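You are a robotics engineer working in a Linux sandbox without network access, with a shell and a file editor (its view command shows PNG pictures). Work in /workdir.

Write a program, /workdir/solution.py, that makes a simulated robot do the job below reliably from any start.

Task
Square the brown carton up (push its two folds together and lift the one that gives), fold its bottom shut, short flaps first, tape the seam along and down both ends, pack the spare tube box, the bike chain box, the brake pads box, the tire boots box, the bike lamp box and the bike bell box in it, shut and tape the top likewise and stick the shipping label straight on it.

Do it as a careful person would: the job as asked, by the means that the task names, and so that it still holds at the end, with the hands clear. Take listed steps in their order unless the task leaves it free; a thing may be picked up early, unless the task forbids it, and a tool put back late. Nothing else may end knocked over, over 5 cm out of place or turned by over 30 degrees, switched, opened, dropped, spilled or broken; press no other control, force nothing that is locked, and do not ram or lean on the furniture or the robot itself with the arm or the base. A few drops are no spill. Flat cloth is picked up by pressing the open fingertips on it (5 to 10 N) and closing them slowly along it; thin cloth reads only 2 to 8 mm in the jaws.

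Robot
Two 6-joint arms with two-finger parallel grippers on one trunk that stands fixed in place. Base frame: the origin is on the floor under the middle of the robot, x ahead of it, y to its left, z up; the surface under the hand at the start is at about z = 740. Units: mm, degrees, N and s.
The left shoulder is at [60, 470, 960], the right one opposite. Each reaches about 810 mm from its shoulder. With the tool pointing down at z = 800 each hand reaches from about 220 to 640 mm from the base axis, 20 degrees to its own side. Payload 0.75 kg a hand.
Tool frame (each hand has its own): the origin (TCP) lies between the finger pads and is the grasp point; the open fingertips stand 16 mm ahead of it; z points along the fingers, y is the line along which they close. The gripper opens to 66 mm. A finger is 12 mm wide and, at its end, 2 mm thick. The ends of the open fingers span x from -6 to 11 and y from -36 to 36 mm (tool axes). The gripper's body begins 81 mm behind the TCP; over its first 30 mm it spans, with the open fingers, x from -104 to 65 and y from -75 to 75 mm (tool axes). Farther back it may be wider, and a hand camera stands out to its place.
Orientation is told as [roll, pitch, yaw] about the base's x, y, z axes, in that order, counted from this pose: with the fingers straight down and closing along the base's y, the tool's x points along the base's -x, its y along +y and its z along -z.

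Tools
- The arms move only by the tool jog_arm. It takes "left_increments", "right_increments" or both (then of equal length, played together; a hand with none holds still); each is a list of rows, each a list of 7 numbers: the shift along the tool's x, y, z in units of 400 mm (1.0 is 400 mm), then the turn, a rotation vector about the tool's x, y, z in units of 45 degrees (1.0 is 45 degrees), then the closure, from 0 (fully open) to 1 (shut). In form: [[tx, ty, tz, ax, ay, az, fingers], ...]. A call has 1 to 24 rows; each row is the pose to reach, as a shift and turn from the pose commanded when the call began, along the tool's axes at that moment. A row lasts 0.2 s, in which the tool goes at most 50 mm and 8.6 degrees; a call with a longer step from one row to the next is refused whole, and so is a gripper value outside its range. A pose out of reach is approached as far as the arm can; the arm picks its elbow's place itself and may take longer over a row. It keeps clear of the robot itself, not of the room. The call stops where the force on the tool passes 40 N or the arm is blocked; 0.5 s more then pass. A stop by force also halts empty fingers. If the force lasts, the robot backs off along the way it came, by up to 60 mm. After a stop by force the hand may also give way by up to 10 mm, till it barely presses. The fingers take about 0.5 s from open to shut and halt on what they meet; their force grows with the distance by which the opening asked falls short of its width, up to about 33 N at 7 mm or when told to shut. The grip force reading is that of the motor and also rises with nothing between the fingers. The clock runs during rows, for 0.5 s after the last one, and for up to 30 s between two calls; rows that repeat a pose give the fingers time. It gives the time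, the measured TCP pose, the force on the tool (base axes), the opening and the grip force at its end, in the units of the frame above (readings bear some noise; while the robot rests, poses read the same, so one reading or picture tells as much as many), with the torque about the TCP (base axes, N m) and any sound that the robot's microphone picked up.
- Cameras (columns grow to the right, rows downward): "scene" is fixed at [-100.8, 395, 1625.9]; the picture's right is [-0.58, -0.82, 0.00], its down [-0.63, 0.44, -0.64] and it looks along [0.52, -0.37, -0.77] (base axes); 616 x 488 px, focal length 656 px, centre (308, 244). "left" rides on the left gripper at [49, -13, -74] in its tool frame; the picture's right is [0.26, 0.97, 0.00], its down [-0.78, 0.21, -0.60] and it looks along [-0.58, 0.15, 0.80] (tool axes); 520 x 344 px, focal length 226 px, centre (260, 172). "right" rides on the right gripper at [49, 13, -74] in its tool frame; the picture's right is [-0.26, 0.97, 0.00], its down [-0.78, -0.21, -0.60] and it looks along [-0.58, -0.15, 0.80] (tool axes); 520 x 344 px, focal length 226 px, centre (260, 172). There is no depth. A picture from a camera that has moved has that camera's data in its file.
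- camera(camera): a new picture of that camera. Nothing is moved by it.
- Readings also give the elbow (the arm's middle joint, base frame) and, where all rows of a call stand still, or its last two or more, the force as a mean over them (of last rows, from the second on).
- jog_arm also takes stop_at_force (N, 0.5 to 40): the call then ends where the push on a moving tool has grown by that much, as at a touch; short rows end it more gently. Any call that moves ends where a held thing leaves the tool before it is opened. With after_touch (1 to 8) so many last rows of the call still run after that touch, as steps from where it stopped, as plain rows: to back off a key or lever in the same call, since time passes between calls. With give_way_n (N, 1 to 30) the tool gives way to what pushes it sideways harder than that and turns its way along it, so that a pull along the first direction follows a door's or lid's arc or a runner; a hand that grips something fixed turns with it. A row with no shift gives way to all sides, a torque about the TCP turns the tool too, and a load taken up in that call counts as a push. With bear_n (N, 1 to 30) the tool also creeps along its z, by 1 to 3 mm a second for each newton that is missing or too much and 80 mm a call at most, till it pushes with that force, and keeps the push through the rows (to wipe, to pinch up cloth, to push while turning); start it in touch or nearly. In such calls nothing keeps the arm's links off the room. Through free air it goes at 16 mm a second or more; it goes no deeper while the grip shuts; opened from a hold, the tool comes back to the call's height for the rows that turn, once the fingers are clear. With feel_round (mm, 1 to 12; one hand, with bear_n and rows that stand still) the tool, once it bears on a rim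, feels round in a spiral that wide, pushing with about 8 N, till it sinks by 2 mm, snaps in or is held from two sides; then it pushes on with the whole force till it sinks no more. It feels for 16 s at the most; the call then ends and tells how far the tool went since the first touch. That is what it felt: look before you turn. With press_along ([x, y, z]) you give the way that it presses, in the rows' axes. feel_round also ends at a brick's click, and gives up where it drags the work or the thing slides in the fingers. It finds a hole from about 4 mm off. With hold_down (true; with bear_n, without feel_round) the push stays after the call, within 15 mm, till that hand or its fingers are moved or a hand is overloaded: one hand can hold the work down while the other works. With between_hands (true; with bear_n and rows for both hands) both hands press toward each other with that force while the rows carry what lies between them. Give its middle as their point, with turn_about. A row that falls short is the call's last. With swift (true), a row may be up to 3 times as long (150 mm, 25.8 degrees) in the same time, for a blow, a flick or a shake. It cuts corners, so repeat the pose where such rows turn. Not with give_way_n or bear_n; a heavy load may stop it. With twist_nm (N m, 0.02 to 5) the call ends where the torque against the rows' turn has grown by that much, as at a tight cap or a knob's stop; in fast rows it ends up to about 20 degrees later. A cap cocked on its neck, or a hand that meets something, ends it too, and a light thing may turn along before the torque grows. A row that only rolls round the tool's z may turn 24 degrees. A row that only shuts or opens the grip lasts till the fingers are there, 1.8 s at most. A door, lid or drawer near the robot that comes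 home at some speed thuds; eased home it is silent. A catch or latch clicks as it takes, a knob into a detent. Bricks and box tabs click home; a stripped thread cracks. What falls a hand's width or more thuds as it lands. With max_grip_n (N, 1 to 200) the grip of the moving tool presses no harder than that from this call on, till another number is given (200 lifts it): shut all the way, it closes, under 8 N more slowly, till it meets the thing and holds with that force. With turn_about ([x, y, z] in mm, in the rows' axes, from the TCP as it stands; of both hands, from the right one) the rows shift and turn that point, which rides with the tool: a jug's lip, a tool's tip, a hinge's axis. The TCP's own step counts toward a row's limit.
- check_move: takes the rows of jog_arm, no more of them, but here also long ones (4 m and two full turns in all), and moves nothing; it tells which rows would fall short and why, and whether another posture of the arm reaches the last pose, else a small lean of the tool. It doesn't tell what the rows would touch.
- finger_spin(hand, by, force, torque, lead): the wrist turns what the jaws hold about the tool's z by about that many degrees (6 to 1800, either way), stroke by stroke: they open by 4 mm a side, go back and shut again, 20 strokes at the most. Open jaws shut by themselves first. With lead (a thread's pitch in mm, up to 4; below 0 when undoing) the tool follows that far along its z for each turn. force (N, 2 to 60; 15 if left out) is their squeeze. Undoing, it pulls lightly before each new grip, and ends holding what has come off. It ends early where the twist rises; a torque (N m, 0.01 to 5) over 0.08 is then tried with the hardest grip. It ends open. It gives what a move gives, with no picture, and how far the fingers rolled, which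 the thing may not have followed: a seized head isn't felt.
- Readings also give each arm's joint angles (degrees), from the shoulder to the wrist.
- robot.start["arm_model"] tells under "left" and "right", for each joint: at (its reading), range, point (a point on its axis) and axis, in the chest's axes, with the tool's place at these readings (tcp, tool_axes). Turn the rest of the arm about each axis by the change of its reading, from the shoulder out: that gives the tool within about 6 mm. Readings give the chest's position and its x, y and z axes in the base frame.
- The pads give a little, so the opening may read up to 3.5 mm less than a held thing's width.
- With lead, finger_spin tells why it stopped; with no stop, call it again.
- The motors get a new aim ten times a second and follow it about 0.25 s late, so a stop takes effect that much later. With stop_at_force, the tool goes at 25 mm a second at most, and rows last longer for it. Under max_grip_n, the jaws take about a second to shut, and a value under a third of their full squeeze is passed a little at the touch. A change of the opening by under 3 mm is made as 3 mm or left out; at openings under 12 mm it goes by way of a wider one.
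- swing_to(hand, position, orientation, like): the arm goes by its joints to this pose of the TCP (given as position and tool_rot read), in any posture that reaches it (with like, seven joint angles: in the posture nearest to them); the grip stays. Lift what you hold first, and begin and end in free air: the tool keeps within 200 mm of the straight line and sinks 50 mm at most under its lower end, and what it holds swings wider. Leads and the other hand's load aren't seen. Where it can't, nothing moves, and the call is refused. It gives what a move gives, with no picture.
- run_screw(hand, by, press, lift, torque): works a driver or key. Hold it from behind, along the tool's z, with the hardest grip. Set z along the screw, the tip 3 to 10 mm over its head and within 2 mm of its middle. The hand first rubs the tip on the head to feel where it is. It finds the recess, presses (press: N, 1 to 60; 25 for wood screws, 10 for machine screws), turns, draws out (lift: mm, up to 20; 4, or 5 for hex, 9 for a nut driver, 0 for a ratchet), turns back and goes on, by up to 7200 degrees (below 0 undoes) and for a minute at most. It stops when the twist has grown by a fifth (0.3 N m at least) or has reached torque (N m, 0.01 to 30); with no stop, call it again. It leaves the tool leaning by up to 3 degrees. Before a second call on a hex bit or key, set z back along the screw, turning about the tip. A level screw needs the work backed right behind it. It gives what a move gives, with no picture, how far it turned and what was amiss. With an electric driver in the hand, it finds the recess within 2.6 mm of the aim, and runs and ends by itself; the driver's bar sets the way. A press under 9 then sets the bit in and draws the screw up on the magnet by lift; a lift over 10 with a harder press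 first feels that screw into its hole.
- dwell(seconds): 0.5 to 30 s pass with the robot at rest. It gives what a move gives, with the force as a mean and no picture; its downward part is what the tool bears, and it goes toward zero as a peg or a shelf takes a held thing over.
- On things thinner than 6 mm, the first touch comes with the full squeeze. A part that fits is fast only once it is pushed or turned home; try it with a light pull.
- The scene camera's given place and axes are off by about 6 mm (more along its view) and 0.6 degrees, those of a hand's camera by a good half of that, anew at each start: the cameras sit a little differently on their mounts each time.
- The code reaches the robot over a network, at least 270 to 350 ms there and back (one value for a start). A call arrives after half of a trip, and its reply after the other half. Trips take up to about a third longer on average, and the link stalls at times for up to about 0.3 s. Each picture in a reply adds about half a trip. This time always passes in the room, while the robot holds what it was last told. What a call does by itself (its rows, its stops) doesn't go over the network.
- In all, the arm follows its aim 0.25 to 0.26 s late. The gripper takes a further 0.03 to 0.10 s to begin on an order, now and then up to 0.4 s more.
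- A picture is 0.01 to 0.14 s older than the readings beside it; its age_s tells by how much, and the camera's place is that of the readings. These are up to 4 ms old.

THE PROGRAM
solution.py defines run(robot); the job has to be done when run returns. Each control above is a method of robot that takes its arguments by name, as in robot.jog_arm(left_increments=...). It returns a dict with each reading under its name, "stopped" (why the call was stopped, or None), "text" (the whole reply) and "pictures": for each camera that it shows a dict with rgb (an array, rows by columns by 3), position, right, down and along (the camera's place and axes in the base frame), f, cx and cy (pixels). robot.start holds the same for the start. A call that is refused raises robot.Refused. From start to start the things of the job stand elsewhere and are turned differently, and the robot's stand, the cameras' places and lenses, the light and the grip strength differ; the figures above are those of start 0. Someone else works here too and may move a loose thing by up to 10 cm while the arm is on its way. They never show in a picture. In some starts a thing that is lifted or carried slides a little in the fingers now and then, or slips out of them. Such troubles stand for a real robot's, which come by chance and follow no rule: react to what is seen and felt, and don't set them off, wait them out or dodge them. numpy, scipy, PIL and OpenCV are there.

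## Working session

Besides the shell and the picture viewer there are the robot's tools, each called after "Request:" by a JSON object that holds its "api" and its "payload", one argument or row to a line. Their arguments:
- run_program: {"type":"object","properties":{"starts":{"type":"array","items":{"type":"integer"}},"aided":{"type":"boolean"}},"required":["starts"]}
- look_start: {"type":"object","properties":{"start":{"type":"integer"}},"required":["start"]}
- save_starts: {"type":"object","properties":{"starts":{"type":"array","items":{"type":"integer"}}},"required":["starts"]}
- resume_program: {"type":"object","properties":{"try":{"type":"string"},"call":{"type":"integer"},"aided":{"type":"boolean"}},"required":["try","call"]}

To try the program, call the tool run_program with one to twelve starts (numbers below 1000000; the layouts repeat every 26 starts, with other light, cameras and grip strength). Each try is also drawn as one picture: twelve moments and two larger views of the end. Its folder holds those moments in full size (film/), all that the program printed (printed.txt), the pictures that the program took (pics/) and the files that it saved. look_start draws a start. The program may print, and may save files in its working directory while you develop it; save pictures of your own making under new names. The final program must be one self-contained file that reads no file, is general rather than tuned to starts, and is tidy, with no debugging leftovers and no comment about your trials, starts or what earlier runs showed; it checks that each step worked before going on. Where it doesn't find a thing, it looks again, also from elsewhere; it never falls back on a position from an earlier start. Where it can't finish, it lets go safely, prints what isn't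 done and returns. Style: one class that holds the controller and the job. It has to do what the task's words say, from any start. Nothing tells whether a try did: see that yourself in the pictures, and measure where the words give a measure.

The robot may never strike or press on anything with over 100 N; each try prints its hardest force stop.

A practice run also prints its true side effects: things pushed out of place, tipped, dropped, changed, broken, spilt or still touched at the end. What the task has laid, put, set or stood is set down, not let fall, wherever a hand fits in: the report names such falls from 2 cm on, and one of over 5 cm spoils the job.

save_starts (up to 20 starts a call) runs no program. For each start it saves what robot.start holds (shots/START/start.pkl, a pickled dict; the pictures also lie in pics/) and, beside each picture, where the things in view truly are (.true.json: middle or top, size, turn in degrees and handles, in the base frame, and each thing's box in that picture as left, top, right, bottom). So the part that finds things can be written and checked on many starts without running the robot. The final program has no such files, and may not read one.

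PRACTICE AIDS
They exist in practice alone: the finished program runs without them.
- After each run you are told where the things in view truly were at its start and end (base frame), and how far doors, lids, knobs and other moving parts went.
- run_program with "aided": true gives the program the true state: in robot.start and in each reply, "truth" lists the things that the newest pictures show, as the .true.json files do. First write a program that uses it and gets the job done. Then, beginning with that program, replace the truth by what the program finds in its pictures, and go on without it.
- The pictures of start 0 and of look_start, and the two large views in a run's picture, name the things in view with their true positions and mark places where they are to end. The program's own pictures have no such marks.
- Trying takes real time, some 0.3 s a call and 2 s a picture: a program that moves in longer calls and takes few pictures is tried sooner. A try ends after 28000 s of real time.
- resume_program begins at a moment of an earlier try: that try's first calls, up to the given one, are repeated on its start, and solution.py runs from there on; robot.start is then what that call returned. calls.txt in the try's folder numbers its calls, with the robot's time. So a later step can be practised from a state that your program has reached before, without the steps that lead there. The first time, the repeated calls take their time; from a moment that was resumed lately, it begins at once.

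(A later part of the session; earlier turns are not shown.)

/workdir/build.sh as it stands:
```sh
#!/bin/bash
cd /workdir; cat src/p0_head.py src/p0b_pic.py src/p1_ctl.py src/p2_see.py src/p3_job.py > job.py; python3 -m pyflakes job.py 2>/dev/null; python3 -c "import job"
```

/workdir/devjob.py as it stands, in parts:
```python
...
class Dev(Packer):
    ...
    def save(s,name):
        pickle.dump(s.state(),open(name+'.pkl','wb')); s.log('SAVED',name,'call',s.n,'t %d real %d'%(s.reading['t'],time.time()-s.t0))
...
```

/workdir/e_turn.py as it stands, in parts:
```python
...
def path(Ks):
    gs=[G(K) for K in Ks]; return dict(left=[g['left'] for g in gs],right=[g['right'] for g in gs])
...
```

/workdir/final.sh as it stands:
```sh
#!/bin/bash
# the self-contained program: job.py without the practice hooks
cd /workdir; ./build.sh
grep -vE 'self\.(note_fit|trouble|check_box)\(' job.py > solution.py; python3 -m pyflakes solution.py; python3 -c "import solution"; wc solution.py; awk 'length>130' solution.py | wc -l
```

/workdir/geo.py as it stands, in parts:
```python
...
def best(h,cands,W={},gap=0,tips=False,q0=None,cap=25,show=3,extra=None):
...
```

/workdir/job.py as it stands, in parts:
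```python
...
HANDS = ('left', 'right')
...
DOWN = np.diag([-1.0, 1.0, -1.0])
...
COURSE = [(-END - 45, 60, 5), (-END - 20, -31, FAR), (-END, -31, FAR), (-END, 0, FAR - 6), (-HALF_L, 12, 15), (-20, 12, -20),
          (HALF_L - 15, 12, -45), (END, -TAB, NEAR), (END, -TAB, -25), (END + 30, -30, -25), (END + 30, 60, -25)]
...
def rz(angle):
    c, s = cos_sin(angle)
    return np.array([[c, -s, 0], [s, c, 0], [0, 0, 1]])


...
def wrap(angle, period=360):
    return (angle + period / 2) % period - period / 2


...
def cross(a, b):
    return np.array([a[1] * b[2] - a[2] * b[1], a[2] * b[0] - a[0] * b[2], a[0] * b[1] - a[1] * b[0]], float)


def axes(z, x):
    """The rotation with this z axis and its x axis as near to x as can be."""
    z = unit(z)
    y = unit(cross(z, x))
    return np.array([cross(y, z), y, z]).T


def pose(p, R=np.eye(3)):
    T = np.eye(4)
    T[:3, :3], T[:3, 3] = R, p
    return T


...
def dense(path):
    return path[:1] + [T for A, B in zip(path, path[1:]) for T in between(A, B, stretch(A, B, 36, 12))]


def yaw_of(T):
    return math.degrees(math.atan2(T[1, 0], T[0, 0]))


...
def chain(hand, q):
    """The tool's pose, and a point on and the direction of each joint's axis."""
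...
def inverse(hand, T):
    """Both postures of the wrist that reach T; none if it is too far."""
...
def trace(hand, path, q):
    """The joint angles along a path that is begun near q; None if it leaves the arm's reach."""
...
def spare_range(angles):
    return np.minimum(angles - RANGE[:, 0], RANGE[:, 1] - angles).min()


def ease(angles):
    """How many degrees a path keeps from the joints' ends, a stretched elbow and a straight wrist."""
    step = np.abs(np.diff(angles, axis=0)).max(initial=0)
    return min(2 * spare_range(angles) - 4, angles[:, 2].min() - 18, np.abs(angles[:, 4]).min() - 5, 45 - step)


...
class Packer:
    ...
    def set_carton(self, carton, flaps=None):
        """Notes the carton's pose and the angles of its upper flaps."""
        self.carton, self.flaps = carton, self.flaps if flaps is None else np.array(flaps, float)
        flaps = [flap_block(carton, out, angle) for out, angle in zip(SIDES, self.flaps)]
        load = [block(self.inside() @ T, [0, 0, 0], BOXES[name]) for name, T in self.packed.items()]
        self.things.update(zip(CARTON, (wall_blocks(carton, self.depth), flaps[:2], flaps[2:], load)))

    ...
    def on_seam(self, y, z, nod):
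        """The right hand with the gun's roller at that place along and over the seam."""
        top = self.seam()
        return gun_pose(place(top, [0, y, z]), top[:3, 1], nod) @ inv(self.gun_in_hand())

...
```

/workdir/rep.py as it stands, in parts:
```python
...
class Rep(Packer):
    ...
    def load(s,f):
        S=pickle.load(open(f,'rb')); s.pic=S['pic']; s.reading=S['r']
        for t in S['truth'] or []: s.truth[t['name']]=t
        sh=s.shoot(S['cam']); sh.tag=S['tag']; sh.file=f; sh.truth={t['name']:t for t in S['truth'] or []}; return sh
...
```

```bash
cd /workdir && ls -t runs/081_start62/pics | grep png | sort -n | tail -12; ls runs/081_start62/film; python3 - <<'E'
import glob,os
from PIL import Image
fs=sorted(glob.glob('runs/081_start62/pics/*.png'),key=lambda f:int(os.path.basename(f).split('_')[0]))[-9:]
print(fs)
W=Image.new('RGB',(616*3,488*3))
for i,f in enumerate(fs): W.paste(Image.open(f),(616*(i%3),488*(i//3)))
W.save('v/a.png')
E
head -5 runs/081_start62/calls.txt; cat devjob.py | head -120
```

```text
958_right.png
975_right.png
976_scene.png
979_left.png
980_right.png
981_scene.png
984_right.png
985_scene.png
988_right.png
993_right.png
997_scene.png
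1003_right.png
00_0s.png
01_185s.png
02_526s.png
03_844s.png
04_1265s.png
05_1443s.png
06_1715s.png
07_1989s.png
08_2280s.png
09_2393s.png
10_2524s.png
11_2624s.png
['runs/081_start62/pics/979_left.png', 'runs/081_start62/pics/980_right.png', 'runs/081_start62/pics/981_scene.png', 'runs/081_start62/pics/984_right.png', 'runs/081_start62/pics/985_scene.png', 'runs/081_start62/pics/988_right.png', 'runs/081_start62/pics/993_right.png', 'runs/081_start62/pics/997_scene.png', 'runs/081_start62/pics/1003_right.png']
1 5.5 s jog_arm
2 11.3 s jog_arm
3 16.9 s jog_arm
4 17.1 s camera
5 17.6 s camera
import pickle, os, sys, time, traceback, json
import job
from job import *
np.set_printoptions(precision=1, suppress=True, linewidth=200)
I4=np.eye(4)
SKIP=('last_truth','robot','reading','logf','truth','n','verbose','t0')
class Dev(Packer):
    def __init__(s,robot,state=None):
        s.logf=open('log.txt','a'); s.n=0; s.truth={}; s.verbose=1; s.t0=time.time(); s.frame=I4; s.tag=''; s.done=[]
        if 'left_position' not in robot.start: robot.start=robot.dwell(seconds=.5); s.n=1
        super().__init__(robot); s.note(robot.start)
        if state:
            st=pickle.load(open('/workdir/runs/'+state+'.pkl','rb')); s.n+=st.pop('calls'); fresh=s.arms; s.__dict__.update(st); s.log('resumed',state)
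            for h in HANDS: s.arms[h]=SimpleNamespace(**{**vars(fresh[h]),**vars(s.arms[h])})
    def log(s,*a): print(*a,file=s.logf,flush=True)
    def state(s): return dict({k:v for k,v in s.__dict__.items() if k not in SKIP},calls=s.n)
    def save(s,name):
        pickle.dump(s.state(),open(name+'.pkl','wb')); s.log('SAVED',name,'call',s.n,'t %d real %d'%(s.reading['t'],time.time()-s.t0))
    def note(s,r):
        for t in r.get('truth',[]): s.truth[t['name']]=t
    def call(s,name,**k):
        s.n+=1
        if name!='camera' and s.truth.get('_seen'): s.truth={}
        try: r=super().call(name,**k)
        except s.robot.Refused as e: s.n-=1; name=='swing_to' or s.log('  refused',name,e); raise
        s.note(r)
        if r.get('heard') and name!='jog_arm': s.log('  heard',name,r['heard'])
        if name=='camera':
            s.truth['_seen']={'name':''}; s.last_truth=s.truth
            cam=k['camera']; pickle.dump(dict(pic=r['pictures'][cam],r={k:v for k,v in s.reading.items() if k not in('pictures','truth')},truth=r.get('truth'),cam=cam,tag=s.tag or s.stack(),state=s.state()),open('shot_%04d_%s.pkl'%(s.n,cam),'wb'))
        return r
    def stack(s):
        f=sys._getframe(1); out=[]
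        while f:
            if f.f_code.co_filename.endswith('/job.py') and f.f_code.co_name not in ('shoot','<lambda>','<listcomp>','attempt','watch','send','follow','go','call'): out.append(f.f_code.co_name)
            f=f.f_back
        return '<'.join(out[:2])
    def status(s,h):
        if h=='right' and s.held is not None and s.carton is not None:
            return 'roller[%d %d %d]'%tuple(np.round(place(inv(s.seam())@s.where(h)@s.held,ROLLER)))+'g%.1f'%s.gap(h)+' T%.2f'%norm(s.reading['right_ft_torque'])
        A,C=s.where(h),s.aim(h); f=lambda v:' '.join('%d'%round(x) for x in v)
        return '%s[%s]e[%s]F[%s]'%(h[0],f(place(A,TIP)),f(A[:3,3]-C[:3,3]),f(s.reading[h+'_wrist_force']))+('g%.1f'%s.gap(h) if 0.2<s.gap(h)<64 else '')
    def send(s,steps,options):
        k=len(s.sounds)
        try: return super().send(steps,options)
        finally:
            if s.verbose: s.log('#%d'%s.n,s.stack().split('<')[0],*[s.status(h) for h in steps],*s.sounds[k:])
            if CFG.get('rock') and s.stack()=='squeeze<move' and s.aim('right')[2,3]>900: s.rock()
    def rock(s):
        s.truth={}; s.note(Packer.call(s,'camera',camera='scene')); s.n+=1; P={n.split()[2]:place(s.frame,t['centre']) for n,t in s.truth.items() if n.startswith('brown') and n.endswith('wall')}; out=[]
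        for h in HANDS:
            if h in P: d=place(s.where(h),TIP)-P[h]; out.append('%s %.0f %.0f'%(h[0],d@s.flat[:3,1],d[2]))
        s.log('  rock',*[a for a in s.angles().split() if 'w' in a],*out)
    def trouble(s,e): s.log('TROUBLE',s.n,str(e)[:150],[f.name for f in traceback.extract_tb(e.__traceback__) if f.filename.endswith('/job.py')][1:5]); s.see('trouble')
    def note_fit(s,a,share,x): s.log('   fit',s.stack(),a,'%.2f'%share,np.array(x))
    def approach(s,*a):
        r=super().approach(*a); s.log('  plans',s.stack(),{h:(p.key,round(p.score)) for h,p in r.items()}); return r
    def slide_for(s,planner,*a):
        super().slide_for(planner,*a); s.log('  at %d,%d,%d = %d'%(*s.carton[:2,3],wrap(yaw_of(s.carton),180),s.fitness(s.carton,planner)))
    def angles(s):
        return ' '.join('%s=%d'%(''.join(w[0] if w!='back' else 'k' for w in n.split()[2:]),t['now']) for n,t in sorted(s.truth.items()) if 'now' in t)
    def true_carton(s,S=None):
        S=s.carton if S is None else S
        P=np.array([t['pivot'] if 'flap' in n else t['centre'] for n,t in s.truth.items() if n.startswith('brown carton') and 'inside' not in n])
        if S is None or len(P)<3: return None
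        P=place(s.frame,P)
        M=np.array([o*(81.5 if o[0] else 116.5)+Z*z for o in (X,-X,Y,-Y) for z in ((0,-50.5,-101) if o[0] else (-3.5,-50.5,-97.5))]); c=place(S,-50.5*Z)
        f=lambda x:turn(shift(S,[x[0],x[1],x[3]]),rz(x[2]),c+[x[0],x[1],0])
        def res(x):
            D=P[:,None]-place(f(x),M); return D[np.arange(len(P)),norm(D,axis=2).argmin(1)].ravel()
        r=min((least_squares(res,[0,0,a,0]) for a in (0,-25,25)),key=lambda r:r.cost); return f(r.x),r.x,np.sqrt(np.mean(r.fun**2))
    def cmp(s,name,T,period=180,turn=0):
        t=s.truth.get(name)
        if t and T is not None: s.log('  true',name,'off',place(s.frame,t['centre'])[:2]-T[:2,3],'%.1f'%wrap(t['yaw']+turn+yaw_of(s.frame)-yaw_of(T),period),'z',t['centre'][2],'tilt',t.get('tilt'))
    def find_carton(s):
        was=s.flat if s.carton is None else s.carton
        r=super().find_carton(); s.log('  carton',r[:3,3],'from expected',r[:2,3]-was[:2,3],'%.1f'%wrap(rotvec(r[:3,:3]@was[:3,:3].T)[2],180))
        if s.carton is None: s.cmp('brown carton',s.flat,180,90); s.log('  opened %.1f'%s.opened,s.angles())
        else: c=s.true_carton(); s.log('  true',s.angles(),'' if c is None else 'off %s %.1f'%(c[1],c[2]),'| seen skew %.1f'%s.skew,s.flaps)
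        return r
    def survey(s):
        super().survey(); t=s.truth.get('brown carton')
        if t: s.frame=s.flat@inv(pose([*t['centre'][:2],TABLE],rz(t['yaw']+90)))
        s.log('  offsets',*[a.offset for a in s.arms.values()],'edge',s.edge,'flat',s.flat[:2,3],'%.0f'%yaw_of(s.flat))
    def see_box(s,n,shots): r=super().see_box(n,shots); r and s.cmp(n,s.boxes[n]); return r
    def see_gun(s,shots): r=super().see_gun(shots); r and s.cmp('red tape gun',s.gun); return r
    def see_label(s,shots): r=super().see_label(shots); r and s.cmp('shipping label',s.label,180,90); return r
    def see(s,tag='',cam='scene',*what):
        s.tag=tag; s.call('camera',camera=cam); s.tag=''
        c=s.true_carton(); g=s.truth.get('red tape gun'); G=s.held is not None and s.where('right')@s.held
        s.log('  see',s.n,tag,s.angles() if s.held is None else ' '.join(a for a in s.angles().split() if 'f' in a and a[0] in 'kf'),'' if c is None else 'off %s %.1f'%(c[1],c[2]),*(['gun',G[:3,:3].T@(place(s.frame,g['centre'])-G[:3,3]),'%.1f'%(g['tilt']-np.degrees(np.arccos(G[2,2])))] if g and s.held is not None else []),*[(n,s.truth[n]['centre'],s.truth[n]['yaw'],s.truth[n]['tilt']) for n in s.truth if any(w in n for w in what)])
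    def debug(s,tag):
        if tag=='carried': s.see(tag,'left')
        elif CFG.get('debug'): s.see(tag,'scene')
        if s.stack().startswith('stick_label'): s.see(tag,'left'); s.see(tag,'right')
    if not hasattr(Packer,'look_at_gun'):
        def look_at_gun(s):
            for c in ('right','left','scene'): s.see('gun',c)
    if not hasattr(Packer,'check_box'):
        def check_box(s,n):
            s.truth=s.last_truth
            for m in BOXES:
                t=s.truth.get(m)
                if t and m in s.packed: B=s.inside()@s.packed[m]; s.log('  in',m,place(inv(B)@s.frame,t['centre']),round(wrap(t['yaw']-yaw_of(B),180)),t['tilt'],t['foot_top_z'])
CFG=json.load(open('/workdir/cfg.json'))
KEYS='survey square tip shut1 tape1 over open chain pads tube bell lamp boots shut2 tape2 label check'.split()
def run(robot):
    d=Dev(robot,CFG.get('resume'))
    try:
        for name,(title,step) in zip(KEYS,d.steps_of_job()):
            if name in d.done: continue
            d.log('==',name)
            if not d.attempt(title,step,CFG.get('tries',5)): d.log('FAILED',d.n,name); d.retreat(); break
            if name in ('tape1','tape2') and CFG.get('far'):
                top=d.seam()
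                with contextlib.suppress(RuntimeError): d.face('right',place(top,[0,-118,-40]),[top[:3,1]+a*top[:3,0]-b*Z for a in (0,.5,1) for b in (.7,1.2)],250); d.park()
            d.done.append(name); d.save(name)
            if name==CFG.get('until'): break
    except Exception:
        e=sys.exc_info()[1]; d.log('FAILED',d.n,repr(e)[:200],['%s:%d'%(f.name,f.lineno) for f in traceback.extract_tb(e.__traceback__) if f.filename.endswith('/job.py')]); d.see('failed')
```

View /workdir/v/a.png

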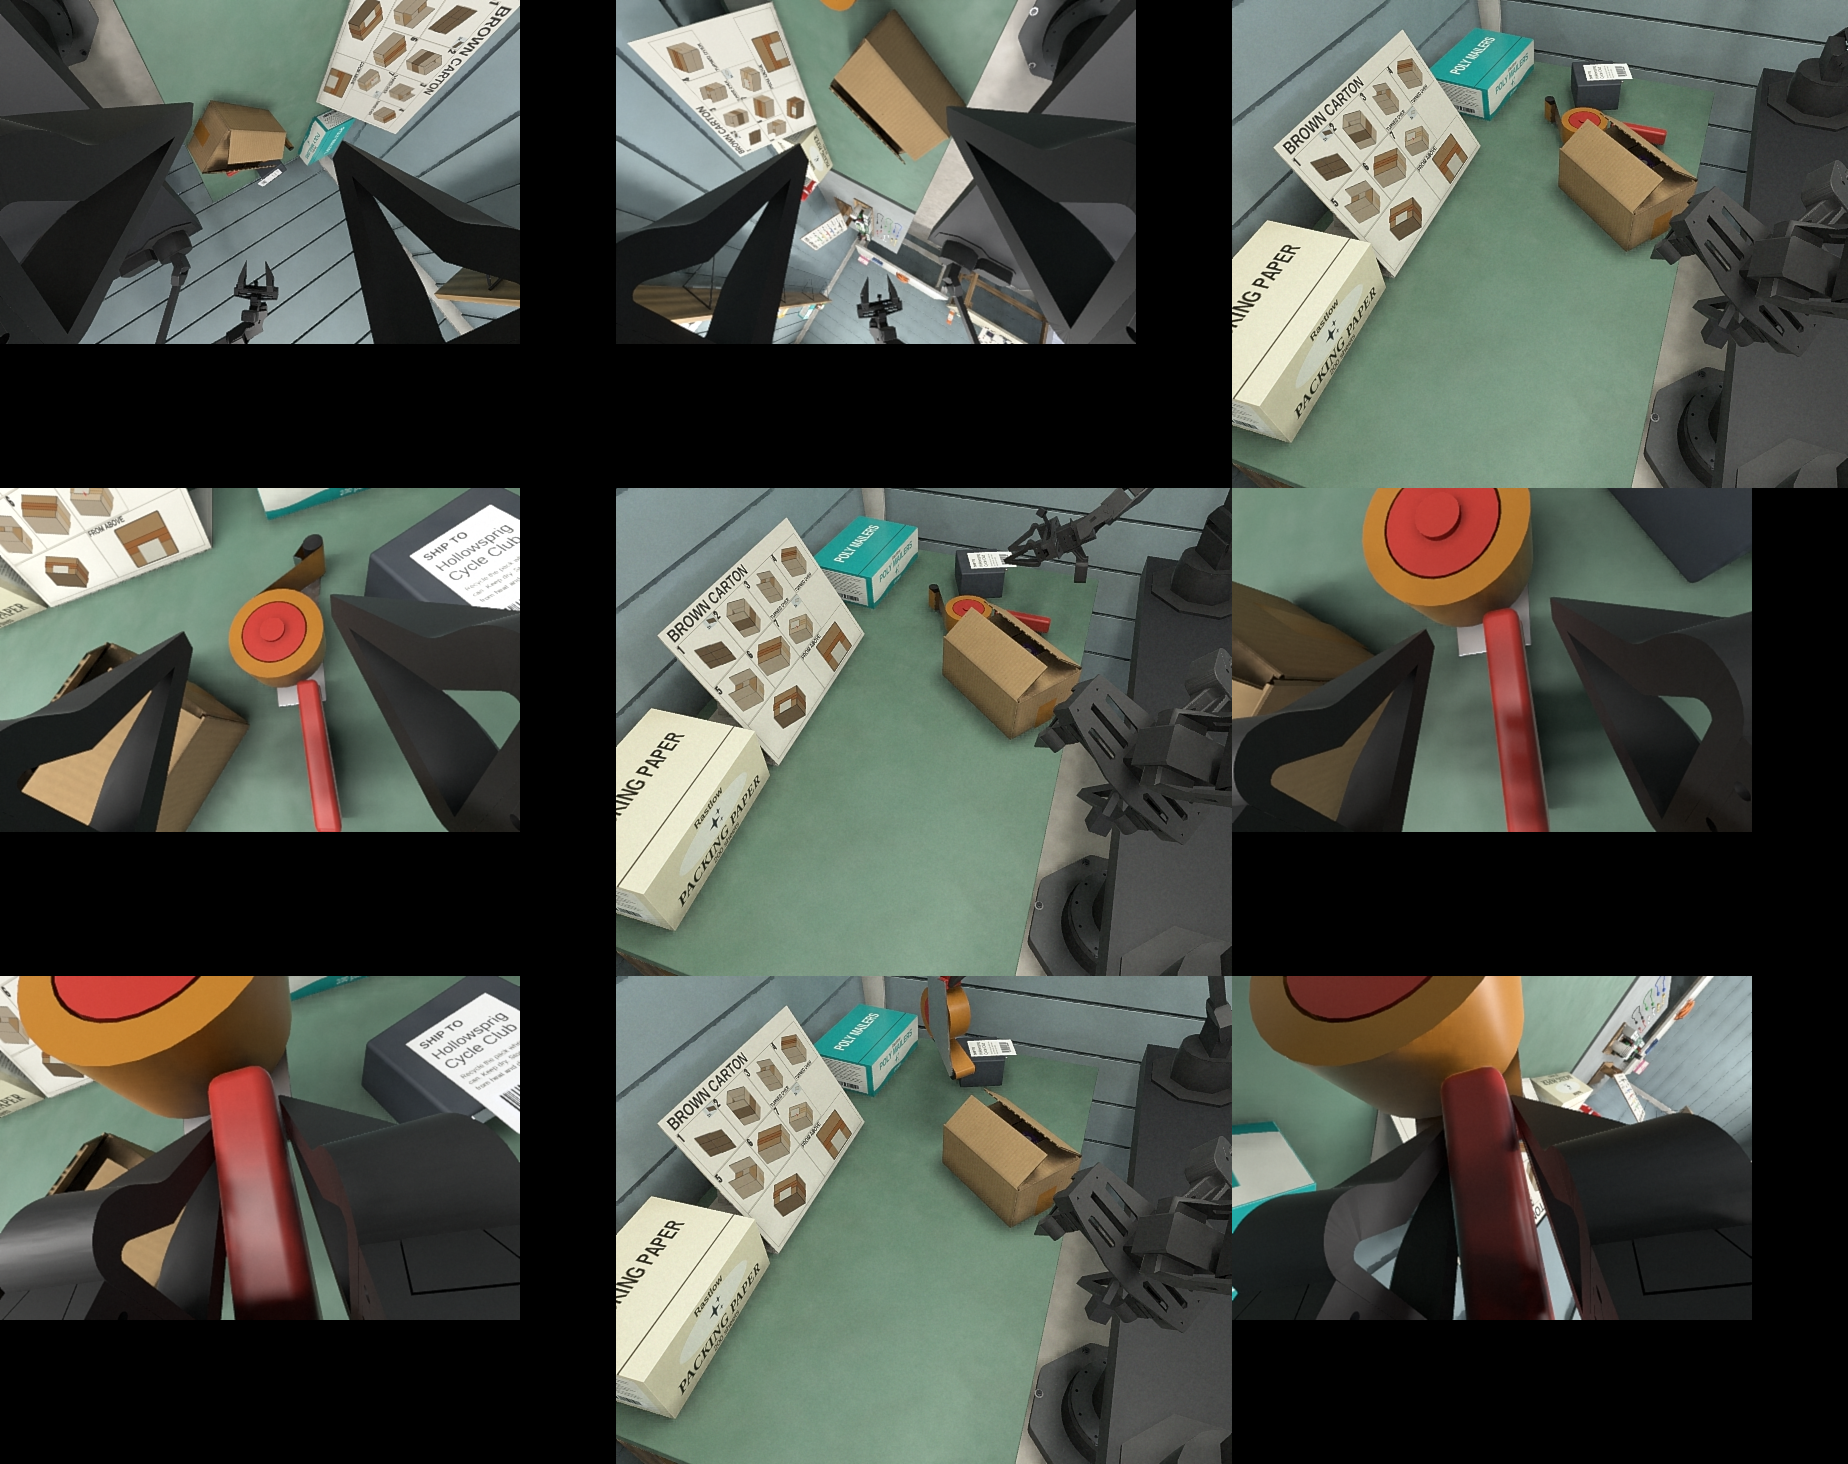

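```bash
cd /workdir && cat runs/081_start62/pics/1003_right.json | head -50 | tr -d ' \n' | cut -c1-600; echo; python3 - <<'E'
import json,glob,os
from job import *
np.set_printoptions(precision=1, suppress=True, linewidth=200)
def tool(f):
    j=json.load(open(f)); 
    j=j.get('camera',j) if isinstance(j.get('camera'),dict) else j
    E=pose(j['position'],axes(j['along'],j['right']))
    M=pose([49,13,-74],axes([-0.58,-0.15,0.80],[-0.26,0.97,0]))
    return E@inv(M)
for f in sorted(glob.glob('runs/081_start62/pics/*_right.json'),key=lambda f:int(os.path.basename(f).split('_')[0]))[-5:]:
    T=tool(f); print(f,T[:3,3],inverse('right',T))
E
```

```text
{"position":[595.3,-339.2,963.6],"right":[-0.4748,0.6098,0.6346],"down":[0.7051,-0.1681,0.689],"along":[0.5267,0.7746,-0.3502],"f":225.7,"cx":260.0,"cy":172.0,"age_s":0.043}

runs/081_start62/pics/980_right.json [ 292.2 -384.  1097.1] [array([   6.7,  -41.1,  123.9,   18.3,   68.3, -111.3]), array([   6.7,  -41.1,  123.9, -161.7,  -68.3,   68.7])]
runs/081_start62/pics/984_right.json [ 468.5 -301.6  934.6] [array([  29.1,    2.7,  135.7, -138.9,   23.2,  -28.3]), array([ 29.1,   2.7, 135.7,  41.1, -23.2, 151.7])]
runs/081_start62/pics/988_right.json [ 464.1 -303.1  824.2] [array([  28.5,   18.8,  132.3, -139. ,   20.6,  -28.6]), array([ 28.5,  18.8, 132.3,  41. , -20.6, 151.4])]
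runs/081_start62/pics/993_right.json [ 469.4 -303.1  934.4] [array([  29.2,    2.8,  135.6, -137.4,   23.4,  -29.4]), array([ 29.2,   2.8, 135.6,  42.6, -23.4, 150.6])]
runs/081_start62/pics/1003_right.json [ 640.  -269.4  929.4] [array([  5.6,  56.3,  35.2,  45.8,  84.8, -40.4]), array([   5.6,   56.3,   35.2, -134.2,  -84.8,  139.6])]
```

```bash
cd /workdir && cat > t50.py <<'E'
import glob,pickle,sys
from job import *
np.set_printoptions(precision=1, suppress=True, linewidth=200)
rows=[]
for d in sorted(glob.glob('runs/07[78]_start*')):
    for f in sorted(glob.glob(d+'/shot_*_right.pkl')):
        p=pickle.load(open(f,'rb')); r=p['r']
        q=np.delete(r['right_joint angles'],2)
        if 'look_at_gun' in p['tag'] and q[2]<80 and 'check' in p['tag']:
            print(d[5:],f[-14:-10],q,np.array(r['right_wrist_force']),'%.0f'%norm(r['right_wrist_force']), p['state']['carton'][:2,3], '%.0f'%wrap(yaw_of(p['state']['carton']),180))
E
python3 t50.py | head -70
```

```text
078_start0 0346 [  4.6  46.2  40.1  50.7  82.8 -36.4] [-19.1  -0.7  -7.1] 20 [ 403.5 -102.2] 51
078_start0 0878 [  3.   48.1  50.8  51.4  77.4 -47.9] [-17.2  -1.7  -4.5] 18 [ 399.9 -121.5] 52
078_start14 0349 [  2.7  50.7  30.2  51.9  90.7 -30.1] [-19.9  -0.5  -8.7] 22 [ 403.9 -101.2] 51
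078_start14 0892 [ -1.   40.5  64.5  54.5  73.2 -48.9] [-14.8   0.1  -3.6] 15 [ 402.2 -121.7] 46
078_start15 0289 [  3.1  38.9  57.2  58.6  73.5 -42.1] [-15.4  -1.1  -5.6] 16 [404.  -99.4] 51
078_start15 0783 [ -0.4  36.5  76.1  63.5  64.9 -56.9] [-12.2  -0.2  -2.6] 12 [ 401.  -122.3] 47
078_start16 0305 [  3.6  45.1  42.1  52.9  82.8 -33.2] [-20.   -0.8  -8.4] 22 [404.4 -98.1] 50
078_start16 0813 [  1.4  44.8  56.6  53.6  76.3 -45.2] [-16.5  -0.3  -4.2] 17 [ 398.9 -119.1] 50
078_start17 0330 [  0.   36.6  56.4  48.6  84.3 -39.5] [-16.5   0.5  -6.9] 18 [ 400.7 -120.7] 46
078_start17 0819 [  0.2  42.7  61.4  50.8  78.4 -49. ] [-14.7   0.7  -4.9] 16 [ 405.  -124.7] 48
078_start18 0273 [  3.1  37.4  60.3  55.   73.  -43.1] [-15.6  -0.4  -6.2] 17 [ 400.6 -103.4] 51
078_start18 0830 [  2.   39.4  72.6  60.4  65.2 -56.1] [-13.2   0.   -2.6] 13 [ 400.8 -106.9] 49
078_start19 0284 [  2.8  42.7  47.   52.5  86.2 -36.6] [-17.7  -0.3  -7. ] 19 [ 400.7 -101.1] 50
078_start19 0811 [ -0.3  39.6  66.6  54.5  76.4 -50.1] [-13.2   0.5  -3.9] 14 [ 399.1 -119.8] 47
078_start20 0273 [  3.8  44.   44.1  51.7  84.1 -38.1] [-20.4  -1.1  -7.9] 22 [ 398.6 -105.2] 51
078_start20 0750 [  1.9  43.8  59.3  54.   75.6 -50.9] [-16.2   0.7  -3.3] 17 [ 398.2 -118.6] 50
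078_start22 0315 [  2.3  40.6  53.9  59.6  73.7 -46.3] [-18.5  -0.2  -6.2] 20 [ 405.8 -100.3] 52
078_start22 0857 [ -0.6  38.4  72.6  64.4  65.2 -61.6] [-13.6  -0.4  -3.5] 14 [ 400.4 -119.9] 49
078_start33 0380 [  0.4  40.1  55.7  59.3  73.5 -40. ] [-16.9   1.4  -6.2] 18 [ 444.7 -106.3] 46
078_start33 1070 [  0.6  43.3  64.5  63.4  66.7 -51.4] [-14.2   0.   -3.2] 15 [ 446.2 -105. ] 45
078_start34 0291 [  2.5  37.2  60.9  58.3  72.1 -40.9] [-14.5   0.2  -5. ] 15 [ 403.9 -100.2] 50
078_start34 0823 [  0.9  35.5  78.9  64.2  62.1 -55.5] [-12.   -0.8  -1.5] 12 [ 399.5 -104.4] 46
078_start6 0282 [  3.1  49.5  33.   53.2  89.3 -27.8] [-17.7  -1.7  -6.8] 19 [404.  -99.5] 52
```

View /workdir/runs/081_start62/film/11_2624s.png

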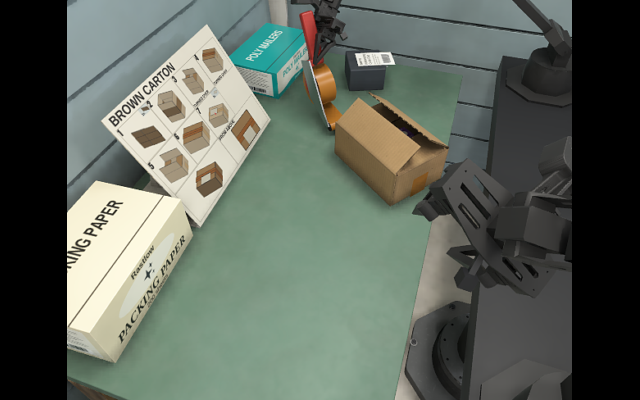

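```bash
cd /workdir && cat dev.sh; cat > e_force.py <<'E'
from job import *
np.set_printoptions(precision=1, suppress=True, linewidth=200)
def run(robot):
    r=robot.dwell(seconds=.5)
    out=open('log.txt','w')
    def show(tag,r):
        q=np.delete(r['right_joint angles'],2); T,pts,dirs=chain('right',q); F=np.array(r['right_wrist_force']); M=np.array(r['right_ft_torque'])
        tau=(np.cross(T[:3,3]-pts,F)*dirs).sum(1)/1e3+dirs@M
        print(tag,np.array(r['right_position']),q,F,'%.0f'%norm(F),'tau',np.array2string(tau,precision=2),(r['stopped'] or '')[:70],file=out,flush=True)
    show('start',r)
    def mv(d,n=1):
        nonlocal r
        R=Rotation.from_euler('xyz',r['right_tool_rot'],degrees=True).as_matrix()@DOWN
        r=robot.jog_arm(right_increments=[[*map(float,R.T@np.array(d)*(k+1)/400),0,0,0,1] for k in range(n)]); show(str(d),r)
    a=[-2.4,1.8,0]
    for i in range(6): mv(a)
    for i in range(6): mv([0,0,8])
    for i in range(4): mv([0,0,5],4)
    for i in range(8): mv([-3,0,0],3)
    for i in range(3): mv([0,0,-5],2)
    for i in range(3): mv([-3,0,-1],3)
    for i in range(3): mv([0,0,5],3)
    for i in range(8): mv([4,0,0],3)
    for i in range(4): mv([0,0,5],3)
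E
cat > solution.py <<'E'
import sys; sys.path.insert(0,'/workdir')
from e_force import run
E
```

```text
#!/bin/bash
cd /workdir; ./build.sh; printf 'import sys; sys.path.insert(0,"/workdir")\nfrom devjob import run\n' > solution.py
```

Request:
{"api": "resume_program", "payload": {
  "try": "runs/081_start62",
  "call": 958,
  "aided": true
}}

```text
start 62: the program ran to its end; ended at 2647 s after 46 calls; force stops 2, the hardest at 40 N; side effects: bs carton back top is still touched; bs carton front top is still touched; bs gun is still touched; picture: runs/082_start62/film.png
truly, at the start (base frame, mm): brown carton middle [363.0, 75.0, 742.0], turned -83.0 degrees; spare tube box middle [675.0, 351.0, 760.0], turned 12.0 degrees; brown carton inside top [319.0, 69.0, 823.0], turned -83.0 degrees; bike chain box middle [582.0, 258.0, 752.0], turned -8.0 degrees; brake pads box middle [448.0, 385.0, 751.0], turned 32.0 degrees; tire boots box middle [471.0, 273.0, 751.0], turned -11.0 degrees; bike lamp box middle [348.0, 388.0, 757.0], turned -105.0 degrees; bike bell box middle [363.0, 246.0, 759.0], turned -101.0 degrees; shipping label middle [549.0, -493.0, 815.0], turned -67.0 degrees; brown carton back bottom flap middle [292.0, -95.0, 751.0], turned to 0.0 degrees (shut 90.0, open 0.0); brown carton front bottom flap middle [272.0, 63.0, 742.0], turned to 0.0 degrees (shut 90.0, open 0.0); brown carton left bottom flap middle [272.0, 99.0, 748.0], turned to 0.0 degrees (shut 90.0, open 0.0); brown carton back wall middle [383.0, -84.0, 751.0], turned to 178.0 degrees (shut 90.0, open 0.0); brown carton left wall middle [359.0, 110.0, 748.0], turned to 2.0 degrees (shut 90.0, open 0.0); brown carton left top flap middle [446.0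, 120.0, 748.0], turned to 0.0 degrees (shut 90.0, open 0.0); brown carton front top flap middle [454.0, 86.0, 742.0], turned to 0.0 degrees (shut 90.0, open 0.0)
truly, at the end (base frame, mm): brown carton middle [370.0, -173.0, 792.0], turned 142.0 degrees; spare tube box middle [410.0, -115.0, 763.0], turned -128.0 degrees; bike chain box middle [465.0, -161.0, 759.0], turned -128.0 degrees; brake pads box middle [349.0, -79.0, 758.0], turned 53.0 degrees; tire boots box middle [433.0, -88.0, 829.0], turned -128.0 degrees; bike lamp box middle [431.0, -88.0, 801.0], turned 53.0 degrees; bike bell box middle [391.0, -139.0, 802.0], turned -127.0 degrees; shipping label middle [549.0, -493.0, 815.0], turned -67.0 degrees; brown carton right top flap middle [359.0, -60.0, 839.0], turned to 90.3 degrees (shut 90.0, open 0.0); red tape gun middle [608.0, -274.0, 997.0], turned 147.0 degrees; brown carton right wall middle [326.0, -36.0, 792.0], turned to 88.5 degrees (shut 90.0, open 0.0); brown carton front top flap middle [393.0, -143.0, 858.0], turned to 68.8 degrees (shut 90.0, open 0.0); brown carton back top flap middle [443.0, -72.0, 855.0], turned to 73.0 degrees (shut 90.0, open 0.0); brown carton back wall middle [467.0, -42.0, 792.0], turned to 91.5 degrees (shut 90.0, open 0.0); brown carton left top flap middle [478.0, -155.0, 840.0], turned to 89.0 degrees (shut 90.0, open 0.0); brown carton left wall middle [511.0, -179.0, 792.0], turned to 88.5 degrees (shut 90.0, open 0.0)
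truly, parts that move: brown carton back bottom flap turns from 90 (shut) to 0 (open) degrees: 0 at the start, -4.1 to 90.6 on the way, 90 at the end; brown carton front bottom flap turns from 90 (shut) to 0 (open) degrees: 0 at the start, 0 to 90.6 on the way, 90 at the end; brown carton left bottom flap turns from 90 (shut) to 0 (open) degrees: 0 at the start, 0 to 160.4 on the way, 89.7 at the end; brown carton back wall turns from 90 (shut) to 0 (open) degrees: 178 at the start, 45 to 178 on the way, 91.5 at the end; brown carton left wall turns from 90 (shut) to 0 (open) degrees: 2 at the start, 2 to 135 on the way, 88.5 at the end; brown carton left top flap turns from 90 (shut) to 0 (open) degrees: 0 at the start, 0 to 146 on the way, 89 at the end; brown carton front top flap turns from 90 (shut) to 0 (open) degrees: 0 at the start, -76.6 to 90.3 on the way, 68.8 at the end; brown carton back top flap turns from 90 (shut) to 0 (open) degrees: 0 at the start, -78.2 to 90.3 on the way, 73 at the end
```

```bash
cd /workdir; ./final.sh | head; cat runs/082_start62/log.txt | cut -c1-200 | head -50
```

```text
  2084  13471 105992 solution.py
0
start [ 639.7 -270.5  929.7] [  5.5  56.   35.9  46.1  84.6 -40.9] [-19.4  -1.9  -4.6] 20 tau [ 2.61  3.13  4.13 -0.95  3.65 -0.05] 
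[-2.4, 1.8, 0] [ 638.  -270.7  923.9] [  5.5  55.9  37.2  46.2  84.1 -41.4] [11.3  1.4 -2.9] 12 tau [-1.31  1.39 -0.78 -0.49 -2.11 -0.06] 
[-2.4, 1.8, 0] [ 635.2 -268.6  914.4] [  5.7  55.9  39.1  46.3  83.3 -41.9] [18.7  1.7 -4.9] 19 tau [-2.63  2.08 -1.53 -0.7  -3.61 -0.09] 
[-2.4, 1.8, 0] [ 632.5 -266.7  908.4] [  5.9  55.8  40.3  46.3  82.7 -42.2] [27.   2.4 -7.3] 28 tau [-3.92  2.97 -2.32 -0.9  -5.27 -0.11] 
[-2.4, 1.8, 0] [ 630.2 -265.   908.8] [  6.1  54.9  42.   46.4  82.1 -42.7] [25.3  2.3 -7.1] 26 tau [-3.71  2.92 -2.21 -0.84 -4.96 -0.09] 
[-2.4, 1.8, 0] [ 628.  -263.5  909.2] [  6.3  54.2  43.4  46.5  81.4 -43.1] [25.8  2.3 -6.8] 27 tau [-3.86  2.74 -2.45 -0.74 -5.04 -0.08] 
[-2.4, 1.8, 0] [ 624.9 -261.3  908.8] [  6.5  53.4  45.   46.5  80.8 -43.5] [24.6  1.9 -7.3] 26 tau [-3.92  3.08 -2.17 -0.9  -4.83 -0.04] 
[0, 0, 8] [ 623.9 -261.1  914. ] [  6.5  52.8  45.1  46.6  81.1 -43.1] [ 9.6  1.5 -9.7] 14 tau [-1.3   4.92  0.95 -1.29 -2.3  -0.13] 
[0, 0, 8] [ 624.7 -260.9  921.8] [  6.5  52.8  43.7  46.6  82.2 -42.2] [ 6.   0.6 -9.9] 12 tau [-1.08  5.26  1.73 -1.36 -1.56 -0.11] 
[0, 0, 8] [ 625.  -260.6  930.3] [  6.5  52.6  42.5  46.5  83.1 -41.1] [  7.    0.8 -10.6] 13 tau [-1.14  5.7   1.84 -1.41 -1.71 -0.12] 
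[0, 0, 8] [ 624.9 -261.   939.1] [  6.5  52.3  41.4  46.4  84.1 -40.2] [ 6.7  0.2 -9.8] 12 tau [-1.44  5.27  1.67 -1.41 -1.66 -0.13] 
[0, 0, 8] [ 625.8 -261.2  947. ] [  6.5  52.3  39.9  46.3  85.  -39. ] [  6.7   0.6 -10.7] 13 tau [-1.2   5.87  2.02 -1.53 -1.61 -0.13] 
[0, 0, 8] [ 625.4 -260.7  954.7] [  6.5  52.3  38.5  46.2  86.2 -37.6] [ 6.7  0.  -8.8] 11 tau [-1.53  4.9   1.58 -1.35 -1.52 -0.06] 
[0, 0, 5] [ 625.4 -260.6  973.9] [  6.5  52.4  34.6  46.1  88.7 -34.9] [ 8.4  0.6 -8.6] 12 tau [-1.53  4.9   1.4  -1.29 -1.81 -0.1 ] 
[0, 0, 5] [ 625.5 -260.7 1008.8] [  6.5  52.9  27.   46.1  92.7 -30.8] [-8.2 -0.6 -7.7] 11 tau [ 1.27  3.85  2.83 -0.86  1.58 -0.11] 
[0, 0, 5] [ 623.1 -261.3 1037.3] [  6.5  55.   17.1  46.3  97.4 -25.7] [-10.5  -0.9  -4.6] 11 tau [ 1.54  1.6   1.62 -0.33  2.   -0.11] 
[0, 0, 5] [ 622.8 -261.5 1038.3] [  6.5  55.1  16.7  46.3  97.6 -25.5] [-9.3 -1.2 -4.4] 10 tau [ 1.09  1.58  1.5  -0.41  1.76 -0.08] 
[-3, 0, 0] [ 619.2 -262.4  992.8] [  6.5  52.9  29.7  45.8  93.3 -30.3] [-3.3 -0.1 -4.4] 6 tau [ 0.7   2.38  1.61 -0.46  0.74 -0.09] stopped in row 3 (right hand): the force on the tool passed its lim
[-3, 0, 0] [ 612.8 -264.9  980.9] [  6.3  50.   37.5  45.7  90.6 -32.8] [25.8  1.6 -0.8] 26 tau [-4.21  1.2  -2.81 -0.33 -4.87  0.02] 
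[-3, 0, 0] [ 603.  -264.8  982.3] [  6.4  46.6  43.7  45.7  88.7 -34.8] [23.3  1.9 -1.9] 23 tau [-3.57  1.79 -2.51 -0.27 -4.39  0.03] 
[-3, 0, 0] [ 593.8 -264.5  982.3] [  6.6  43.5  49.3  45.7  86.8 -36.5] [22.5  2.2 -2.7] 23 tau [-3.27  2.21 -2.46 -0.29 -4.24  0.02] 
[-3, 0, 0] [ 585.1 -265.6  982.2] [  6.6  40.8  54.1  45.7  85.1 -38.2] [20.9  1.4 -2.4] 21 tau [-3.42  1.93 -2.58 -0.31 -4.02  0.03] 
[-3, 0, 0] [ 575.4 -264.7  981.1] [  6.9  38.6  58.3  45.8  83.8 -39.7] [20.3  2.4 -4.5] 21 tau [-2.77  2.91 -2.17 -0.43 -3.95 -0.08] 
[-3, 0, 0] [ 566.5 -264.1  980.8] [  7.1  36.4  62.1  45.8  82.5 -40.8] [18.6  2.8 -4.8] 19 tau [-2.32  3.01 -1.95 -0.45 -3.68 -0.02] 
[-3, 0, 0] [ 557.2 -264.6  980.4] [  7.2  34.3  66.   45.9  81.2 -42. ] [18.2  1.1 -4.1] 19 tau [-3.03  2.51 -2.28 -0.46 -3.57 -0.11] 
[0, 0, -5] [ 556.6 -264.7  975.4] [  7.1  34.2  67.2  46.4  80.3 -42.6] [16.3  1.4 -2.9] 17 tau [-2.4   2.01 -2.13 -0.11 -2.94  0.01] 
[0, 0, -5] [ 556.8 -264.1  971.2] [  7.1  34.2  68.2  46.8  79.3 -43. ] [12.1  0.6 -0.8] 12 tau [-1.94  0.94 -1.83  0.16 -1.96  0.11] 
[0, 0, -5] [ 556.9 -263.8  966.6] [  7.1  34.2  69.2  47.2  78.2 -43.7] [ 7.1 -0.2  1.5] 7 tau [-1.33 -0.24 -1.42  0.39 -0.85  0.2 ] 
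[-3, 0, -1] [ 548.7 -263.6  956.6] [  7.1  33.4  72.8  47.8  76.8 -44.7] [14.2  0.5 -2. ] 14 tau [-2.51  1.48 -2.03  0.38 -2.32  0.27] 
[-3, 0, -1] [ 539.9 -263.9  953.9] [  7.2  31.7  76.1  48.2  75.5 -45.8] [15.4  1.  -2.1] 16 tau [-2.51  1.54 -2.35  0.53 -2.5   0.3 ] 
[-3, 0, -1] [ 530.7 -263.7  952.8] [  7.4  30.1  79.3  48.5  74.4 -46.9] [13.1  1.1 -0.2] 13 tau [-2.06  0.55 -2.51  0.84 -2.01  0.33] 
[0, 0, 5] [ 529.  -263.9  959.9] [  7.4  29.4  78.9  48.   75.3 -47.2] [ 3.3 -0.4 -6.4] 7 tau [-1.03  3.05  1.02 -0.58 -0.97  0.05] 
[0, 0, 5] [ 527.2 -262.8  970. ] [  7.7  28.8  77.6  47.2  76.9 -46.2] [  4.    0.8 -10.3] 11 tau [-0.62  4.84  1.86 -1.17 -1.34 -0.06] 
[0, 0, 5] [ 527.  -263.3  985.4] [  7.7  28.   75.9  46.7  78.6 -44.4] [ 3.8  1.8 -9.6] 10 tau [-0.11  4.52  1.71 -0.97 -1.26 -0.1 ] 
[4, 0, 0] [ 537.3 -261.9 1001.9] [  7.7  28.4  72.   46.5  79.8 -43.4] [-12.6  -0.6  -5.5] 14 tau [ 2.16  1.99  3.88 -0.89  2.16 -0.04] 
[4, 0, 0] [ 549.2 -262.2 1002. ] [  7.4  30.9  67.7  46.3  81.1 -42.2] [-12.6  -0.7  -6. ] 14 tau [ 2.12  2.26  3.88 -0.94  2.17 -0.09] 
[4, 0, 0] [ 562.5 -262.9 1002.1] [  7.2  33.9  62.6  46.1  82.8 -40.8] [-13.9  -1.1  -6.5] 15 tau [ 2.2   2.6   4.2  -1.02  2.51 -0.06] 
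[4, 0, 0] [ 574.9 -262.2 1002.1] [  7.1  37.1  57.1  45.9  84.5 -39.2] [-15.1  -1.7  -6.4] 16 tau [ 2.13  2.56  4.19 -0.95  2.76 -0.06] 
[4, 0, 0] [ 586.6 -262.8 1000.9] [  6.9  40.3  51.6  45.8  86.3 -37.6] [-16.1  -2.1  -6.6] 18 tau [ 2.1   2.69  4.19 -0.95  2.97 -0.09] 
[4, 0, 0] [ 599.3 -262.8 1000.5] [  6.7  44.2  44.6  45.7  88.6 -35.5] [-17.5  -1.9  -8.1] 19 tau [ 2.44  3.6   4.62 -1.04  3.31 -0.04] 
[4, 0, 0] [ 611.5 -263.1 1001.6] [  6.5  48.9  35.6  45.7  91.7 -32.4] [-19.2  -1.1  -7.6] 21 tau [ 3.26  3.28  4.19 -0.62  3.68 -0.11] 
[4, 0, 0] [ 624.7 -263.1 1000.3] [  6.4  57.   20.   45.9  96.9 -27.1] [-13.9  -1.8  -6. ] 15 tau [ 1.7   2.64  2.53 -0.6   2.65 -0.1 ] 
[0, 0, 5] [ 624.  -263.3 1006.1] [  6.4  58.4  16.2  46.   98.6 -25.4] [-9.6  0.  -3.4] 10 tau [ 1.83  1.31  1.35 -0.15  1.72 -0.07] 
[0, 0, 5] [ 623.2 -263.5 1005.8] [  6.4  58.9  15.3  46.1  99.2 -24.5] [ 2.4  0.6 -5.3] 6 tau [-0.3   2.91  1.13 -0.94 -0.59 -0.11] 
[0, 0, 5] [ 620.8 -264.1 1018. ] [  6.4  58.6  13.5  46.3 100.3 -23.4] [-3.8 -0.3 -1.7] 4 tau [ 0.4   0.51  0.43 -0.27  0.52 -0.04] 
[0, 0, 5] [ 619.7 -264.5 1022.8] [  6.4  58.6  12.4  46.5 100.9 -22.7] [-3.   0.1 -2. ] 4 tau [ 0.47  0.71  0.44 -0.28  0.36 -0.05] 
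python3.13: No module named pyflakes
```

```bash
cd /workdir; cat rep.py | head -30; cat > t51.py <<'E'
from rep import *
import pickle
s=Rep(); st=pickle.load(open('runs/077_start10/shut2.pkl','rb')); st.pop('calls'); s.__dict__.update(st)
for h in HANDS: s.arms[h].offset=np.zeros(6)
for z in (921,841):
  for x,y in ((400,-100),(400,-120),(376,-100),(376,-120),(350,-100),(350,-80),(420,-105),(445,-105)):
    out=[]
    for yaw in (30,35,40,45,50):
        s.set_carton(pose([x,y,z],rz(yaw)))
        path=dense([s.on_seam(*m) for m in COURSE]); best=None
        for q in inverse('right',path[0]):
            a=trace('right',path,q)
            if a is not None and (best is None or ease(a)>ease(best)): best=a
        n=len(path)//2
        out.append('      none       ' if best is None else 'f%3d n%3d r%3d w%2d'%(best[:n,2].min(),best[n:,2].min(),spare_range(best),np.abs(best[:,4]).min()))
    print(z,x,y,' | '.join(out))
E
python3 t51.py | head -30
```

```text
# offline replay of pickled shots
import glob,time,sys
from devjob import *
class Rep(Packer):
    def __init__(s,st=21):
        class R: Refused=KeyError; start=pickle.load(open('/workdir/shots/%d/start.pkl'%(st%26),'rb'))
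        Packer.__init__(s,R); s.truth={}
    def call(s,name,**k): return {'pictures':{k['camera']:s.pic}}
    fits=[]
    def note_fit(s,a,share,x): s.fits.append((a,round(float(share),2)))
    def load(s,f):
        S=pickle.load(open(f,'rb')); s.pic=S['pic']; s.reading=S['r']
        for t in S['truth'] or []: s.truth[t['name']]=t
        sh=s.shoot(S['cam']); sh.tag=S['tag']; sh.file=f; sh.truth={t['name']:t for t in S['truth'] or []}; return sh
COL={'table':(0,90,0),'card':(60,110,160),'orange':(0,140,255),'red':(0,0,255),'yellow':(0,255,255),'green':(0,255,0),'blue':(255,0,0),'purple':(255,0,160),'white':(255,255,255)}
def classes(sh):
    im=np.full(sh.rgb.shape,70,'u1')
    for p in COL: im[painted(sh,[p])]=COL[p]
    im[sh.hidden]=im[sh.hidden]//2+np.uint8([60,0,60]); return im
def drawn(s,sh,parts,k=2):
    im=sh.rgb[:,:,::-1].astype('u1'); im[sh.hidden]=im[sh.hidden]//2+np.uint8([50,0,50]); im=cv2.resize(im,None,fx=k,fy=k,interpolation=cv2.INTER_CUBIC); eye=s.eye(sh)
    for P in parts:
        w,n=outline(sh,eye,P)
        for u in project(sh,eye,w@np.vstack(P)): cv2.circle(im,tuple(np.int32(((u+.5)*k-.5)*16)),16,(255,255,0),-1,cv2.LINE_AA,4)
    return im
def mont(ims,cols,w=480,out='/workdir/v/a.png'):
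    ims=[cv2.resize(i,(w,int(w*i.shape[0]/i.shape[1])),interpolation=cv2.INTER_AREA) for i in ims]; H=max(i.shape[0] for i in ims)
    ims=[cv2.copyMakeBorder(i,0,H-i.shape[0],0,0,0) for i in ims]
    while len(ims)%cols: ims.append(np.zeros_like(ims[0]))
    cv2.imwrite(out,np.vstack([np.hstack(ims[i:i+cols]) for i in range(0,len(ims),cols)]))
921 400 -100       none        |       none        |       none        | f 53 n 37 r 18 w51 | f 43 n 51 r 25 w51
921 400 -120       none        |       none        | f 63 n 33 r 13 w50 | f 55 n 48 r 24 w50 | f 44 n 59 r 26 w50
921 376 -100       none        |       none        |       none        | f 62 n 39 r 17 w51 | f 53 n 52 r 26 w50
921 376 -120       none        |       none        | f 70 n 32 r 13 w50 | f 64 n 49 r 24 w50 | f 55 n 59 r 31 w50
921 350 -100       none        |       none        |       none        | f 69 n 38 r 16 w50 | f 62 n 52 r 25 w50
921 350 -80       none        |       none        |       none        |       none        | f 60 n 42 r 20 w50
921 420 -105       none        |       none        |       none        | f 45 n 38 r 20 w52 | f 27 n 52 r 17 w51
921 445 -105       none        |       none        |       none        | f 29 n 35 r 20 w53 |       none       
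841 400 -100       none        |       none        | f 80 n 20 r  0 w36 | f 68 n 49 r 13 w36 | f 55 n 64 r 21 w36
841 400 -120       none        |       none        | f 79 n 42 r 10 w35 | f 69 n 59 r 19 w35 | f 56 n 72 r 24 w35
841 376 -100       none        |       none        | f 86 n 17 r -1 w35 | f 77 n 48 r 13 w36 | f 66 n 63 r 21 w35
841 376 -120       none        |       none        | f 87 n 41 r 10 w35 | f 77 n 58 r 18 w35 | f 66 n 71 r 25 w34
841 350 -100       none        |       none        |       none        | f 85 n 46 r 12 w35 | f 75 n 61 r 20 w35
841 350 -80       none        |       none        |       none        | f 85 n 30 r  4 w35 | f 75 n 52 r 15 w36
841 420 -105       none        |       none        | f 73 n 28 r  3 w37 | f 60 n 52 r 15 w37 | f 44 n 67 r 18 w36
841 445 -105       none        |       none        | f 63 n 27 r  3 w38 | f 48 n 52 r 15 w38 |       none       
```

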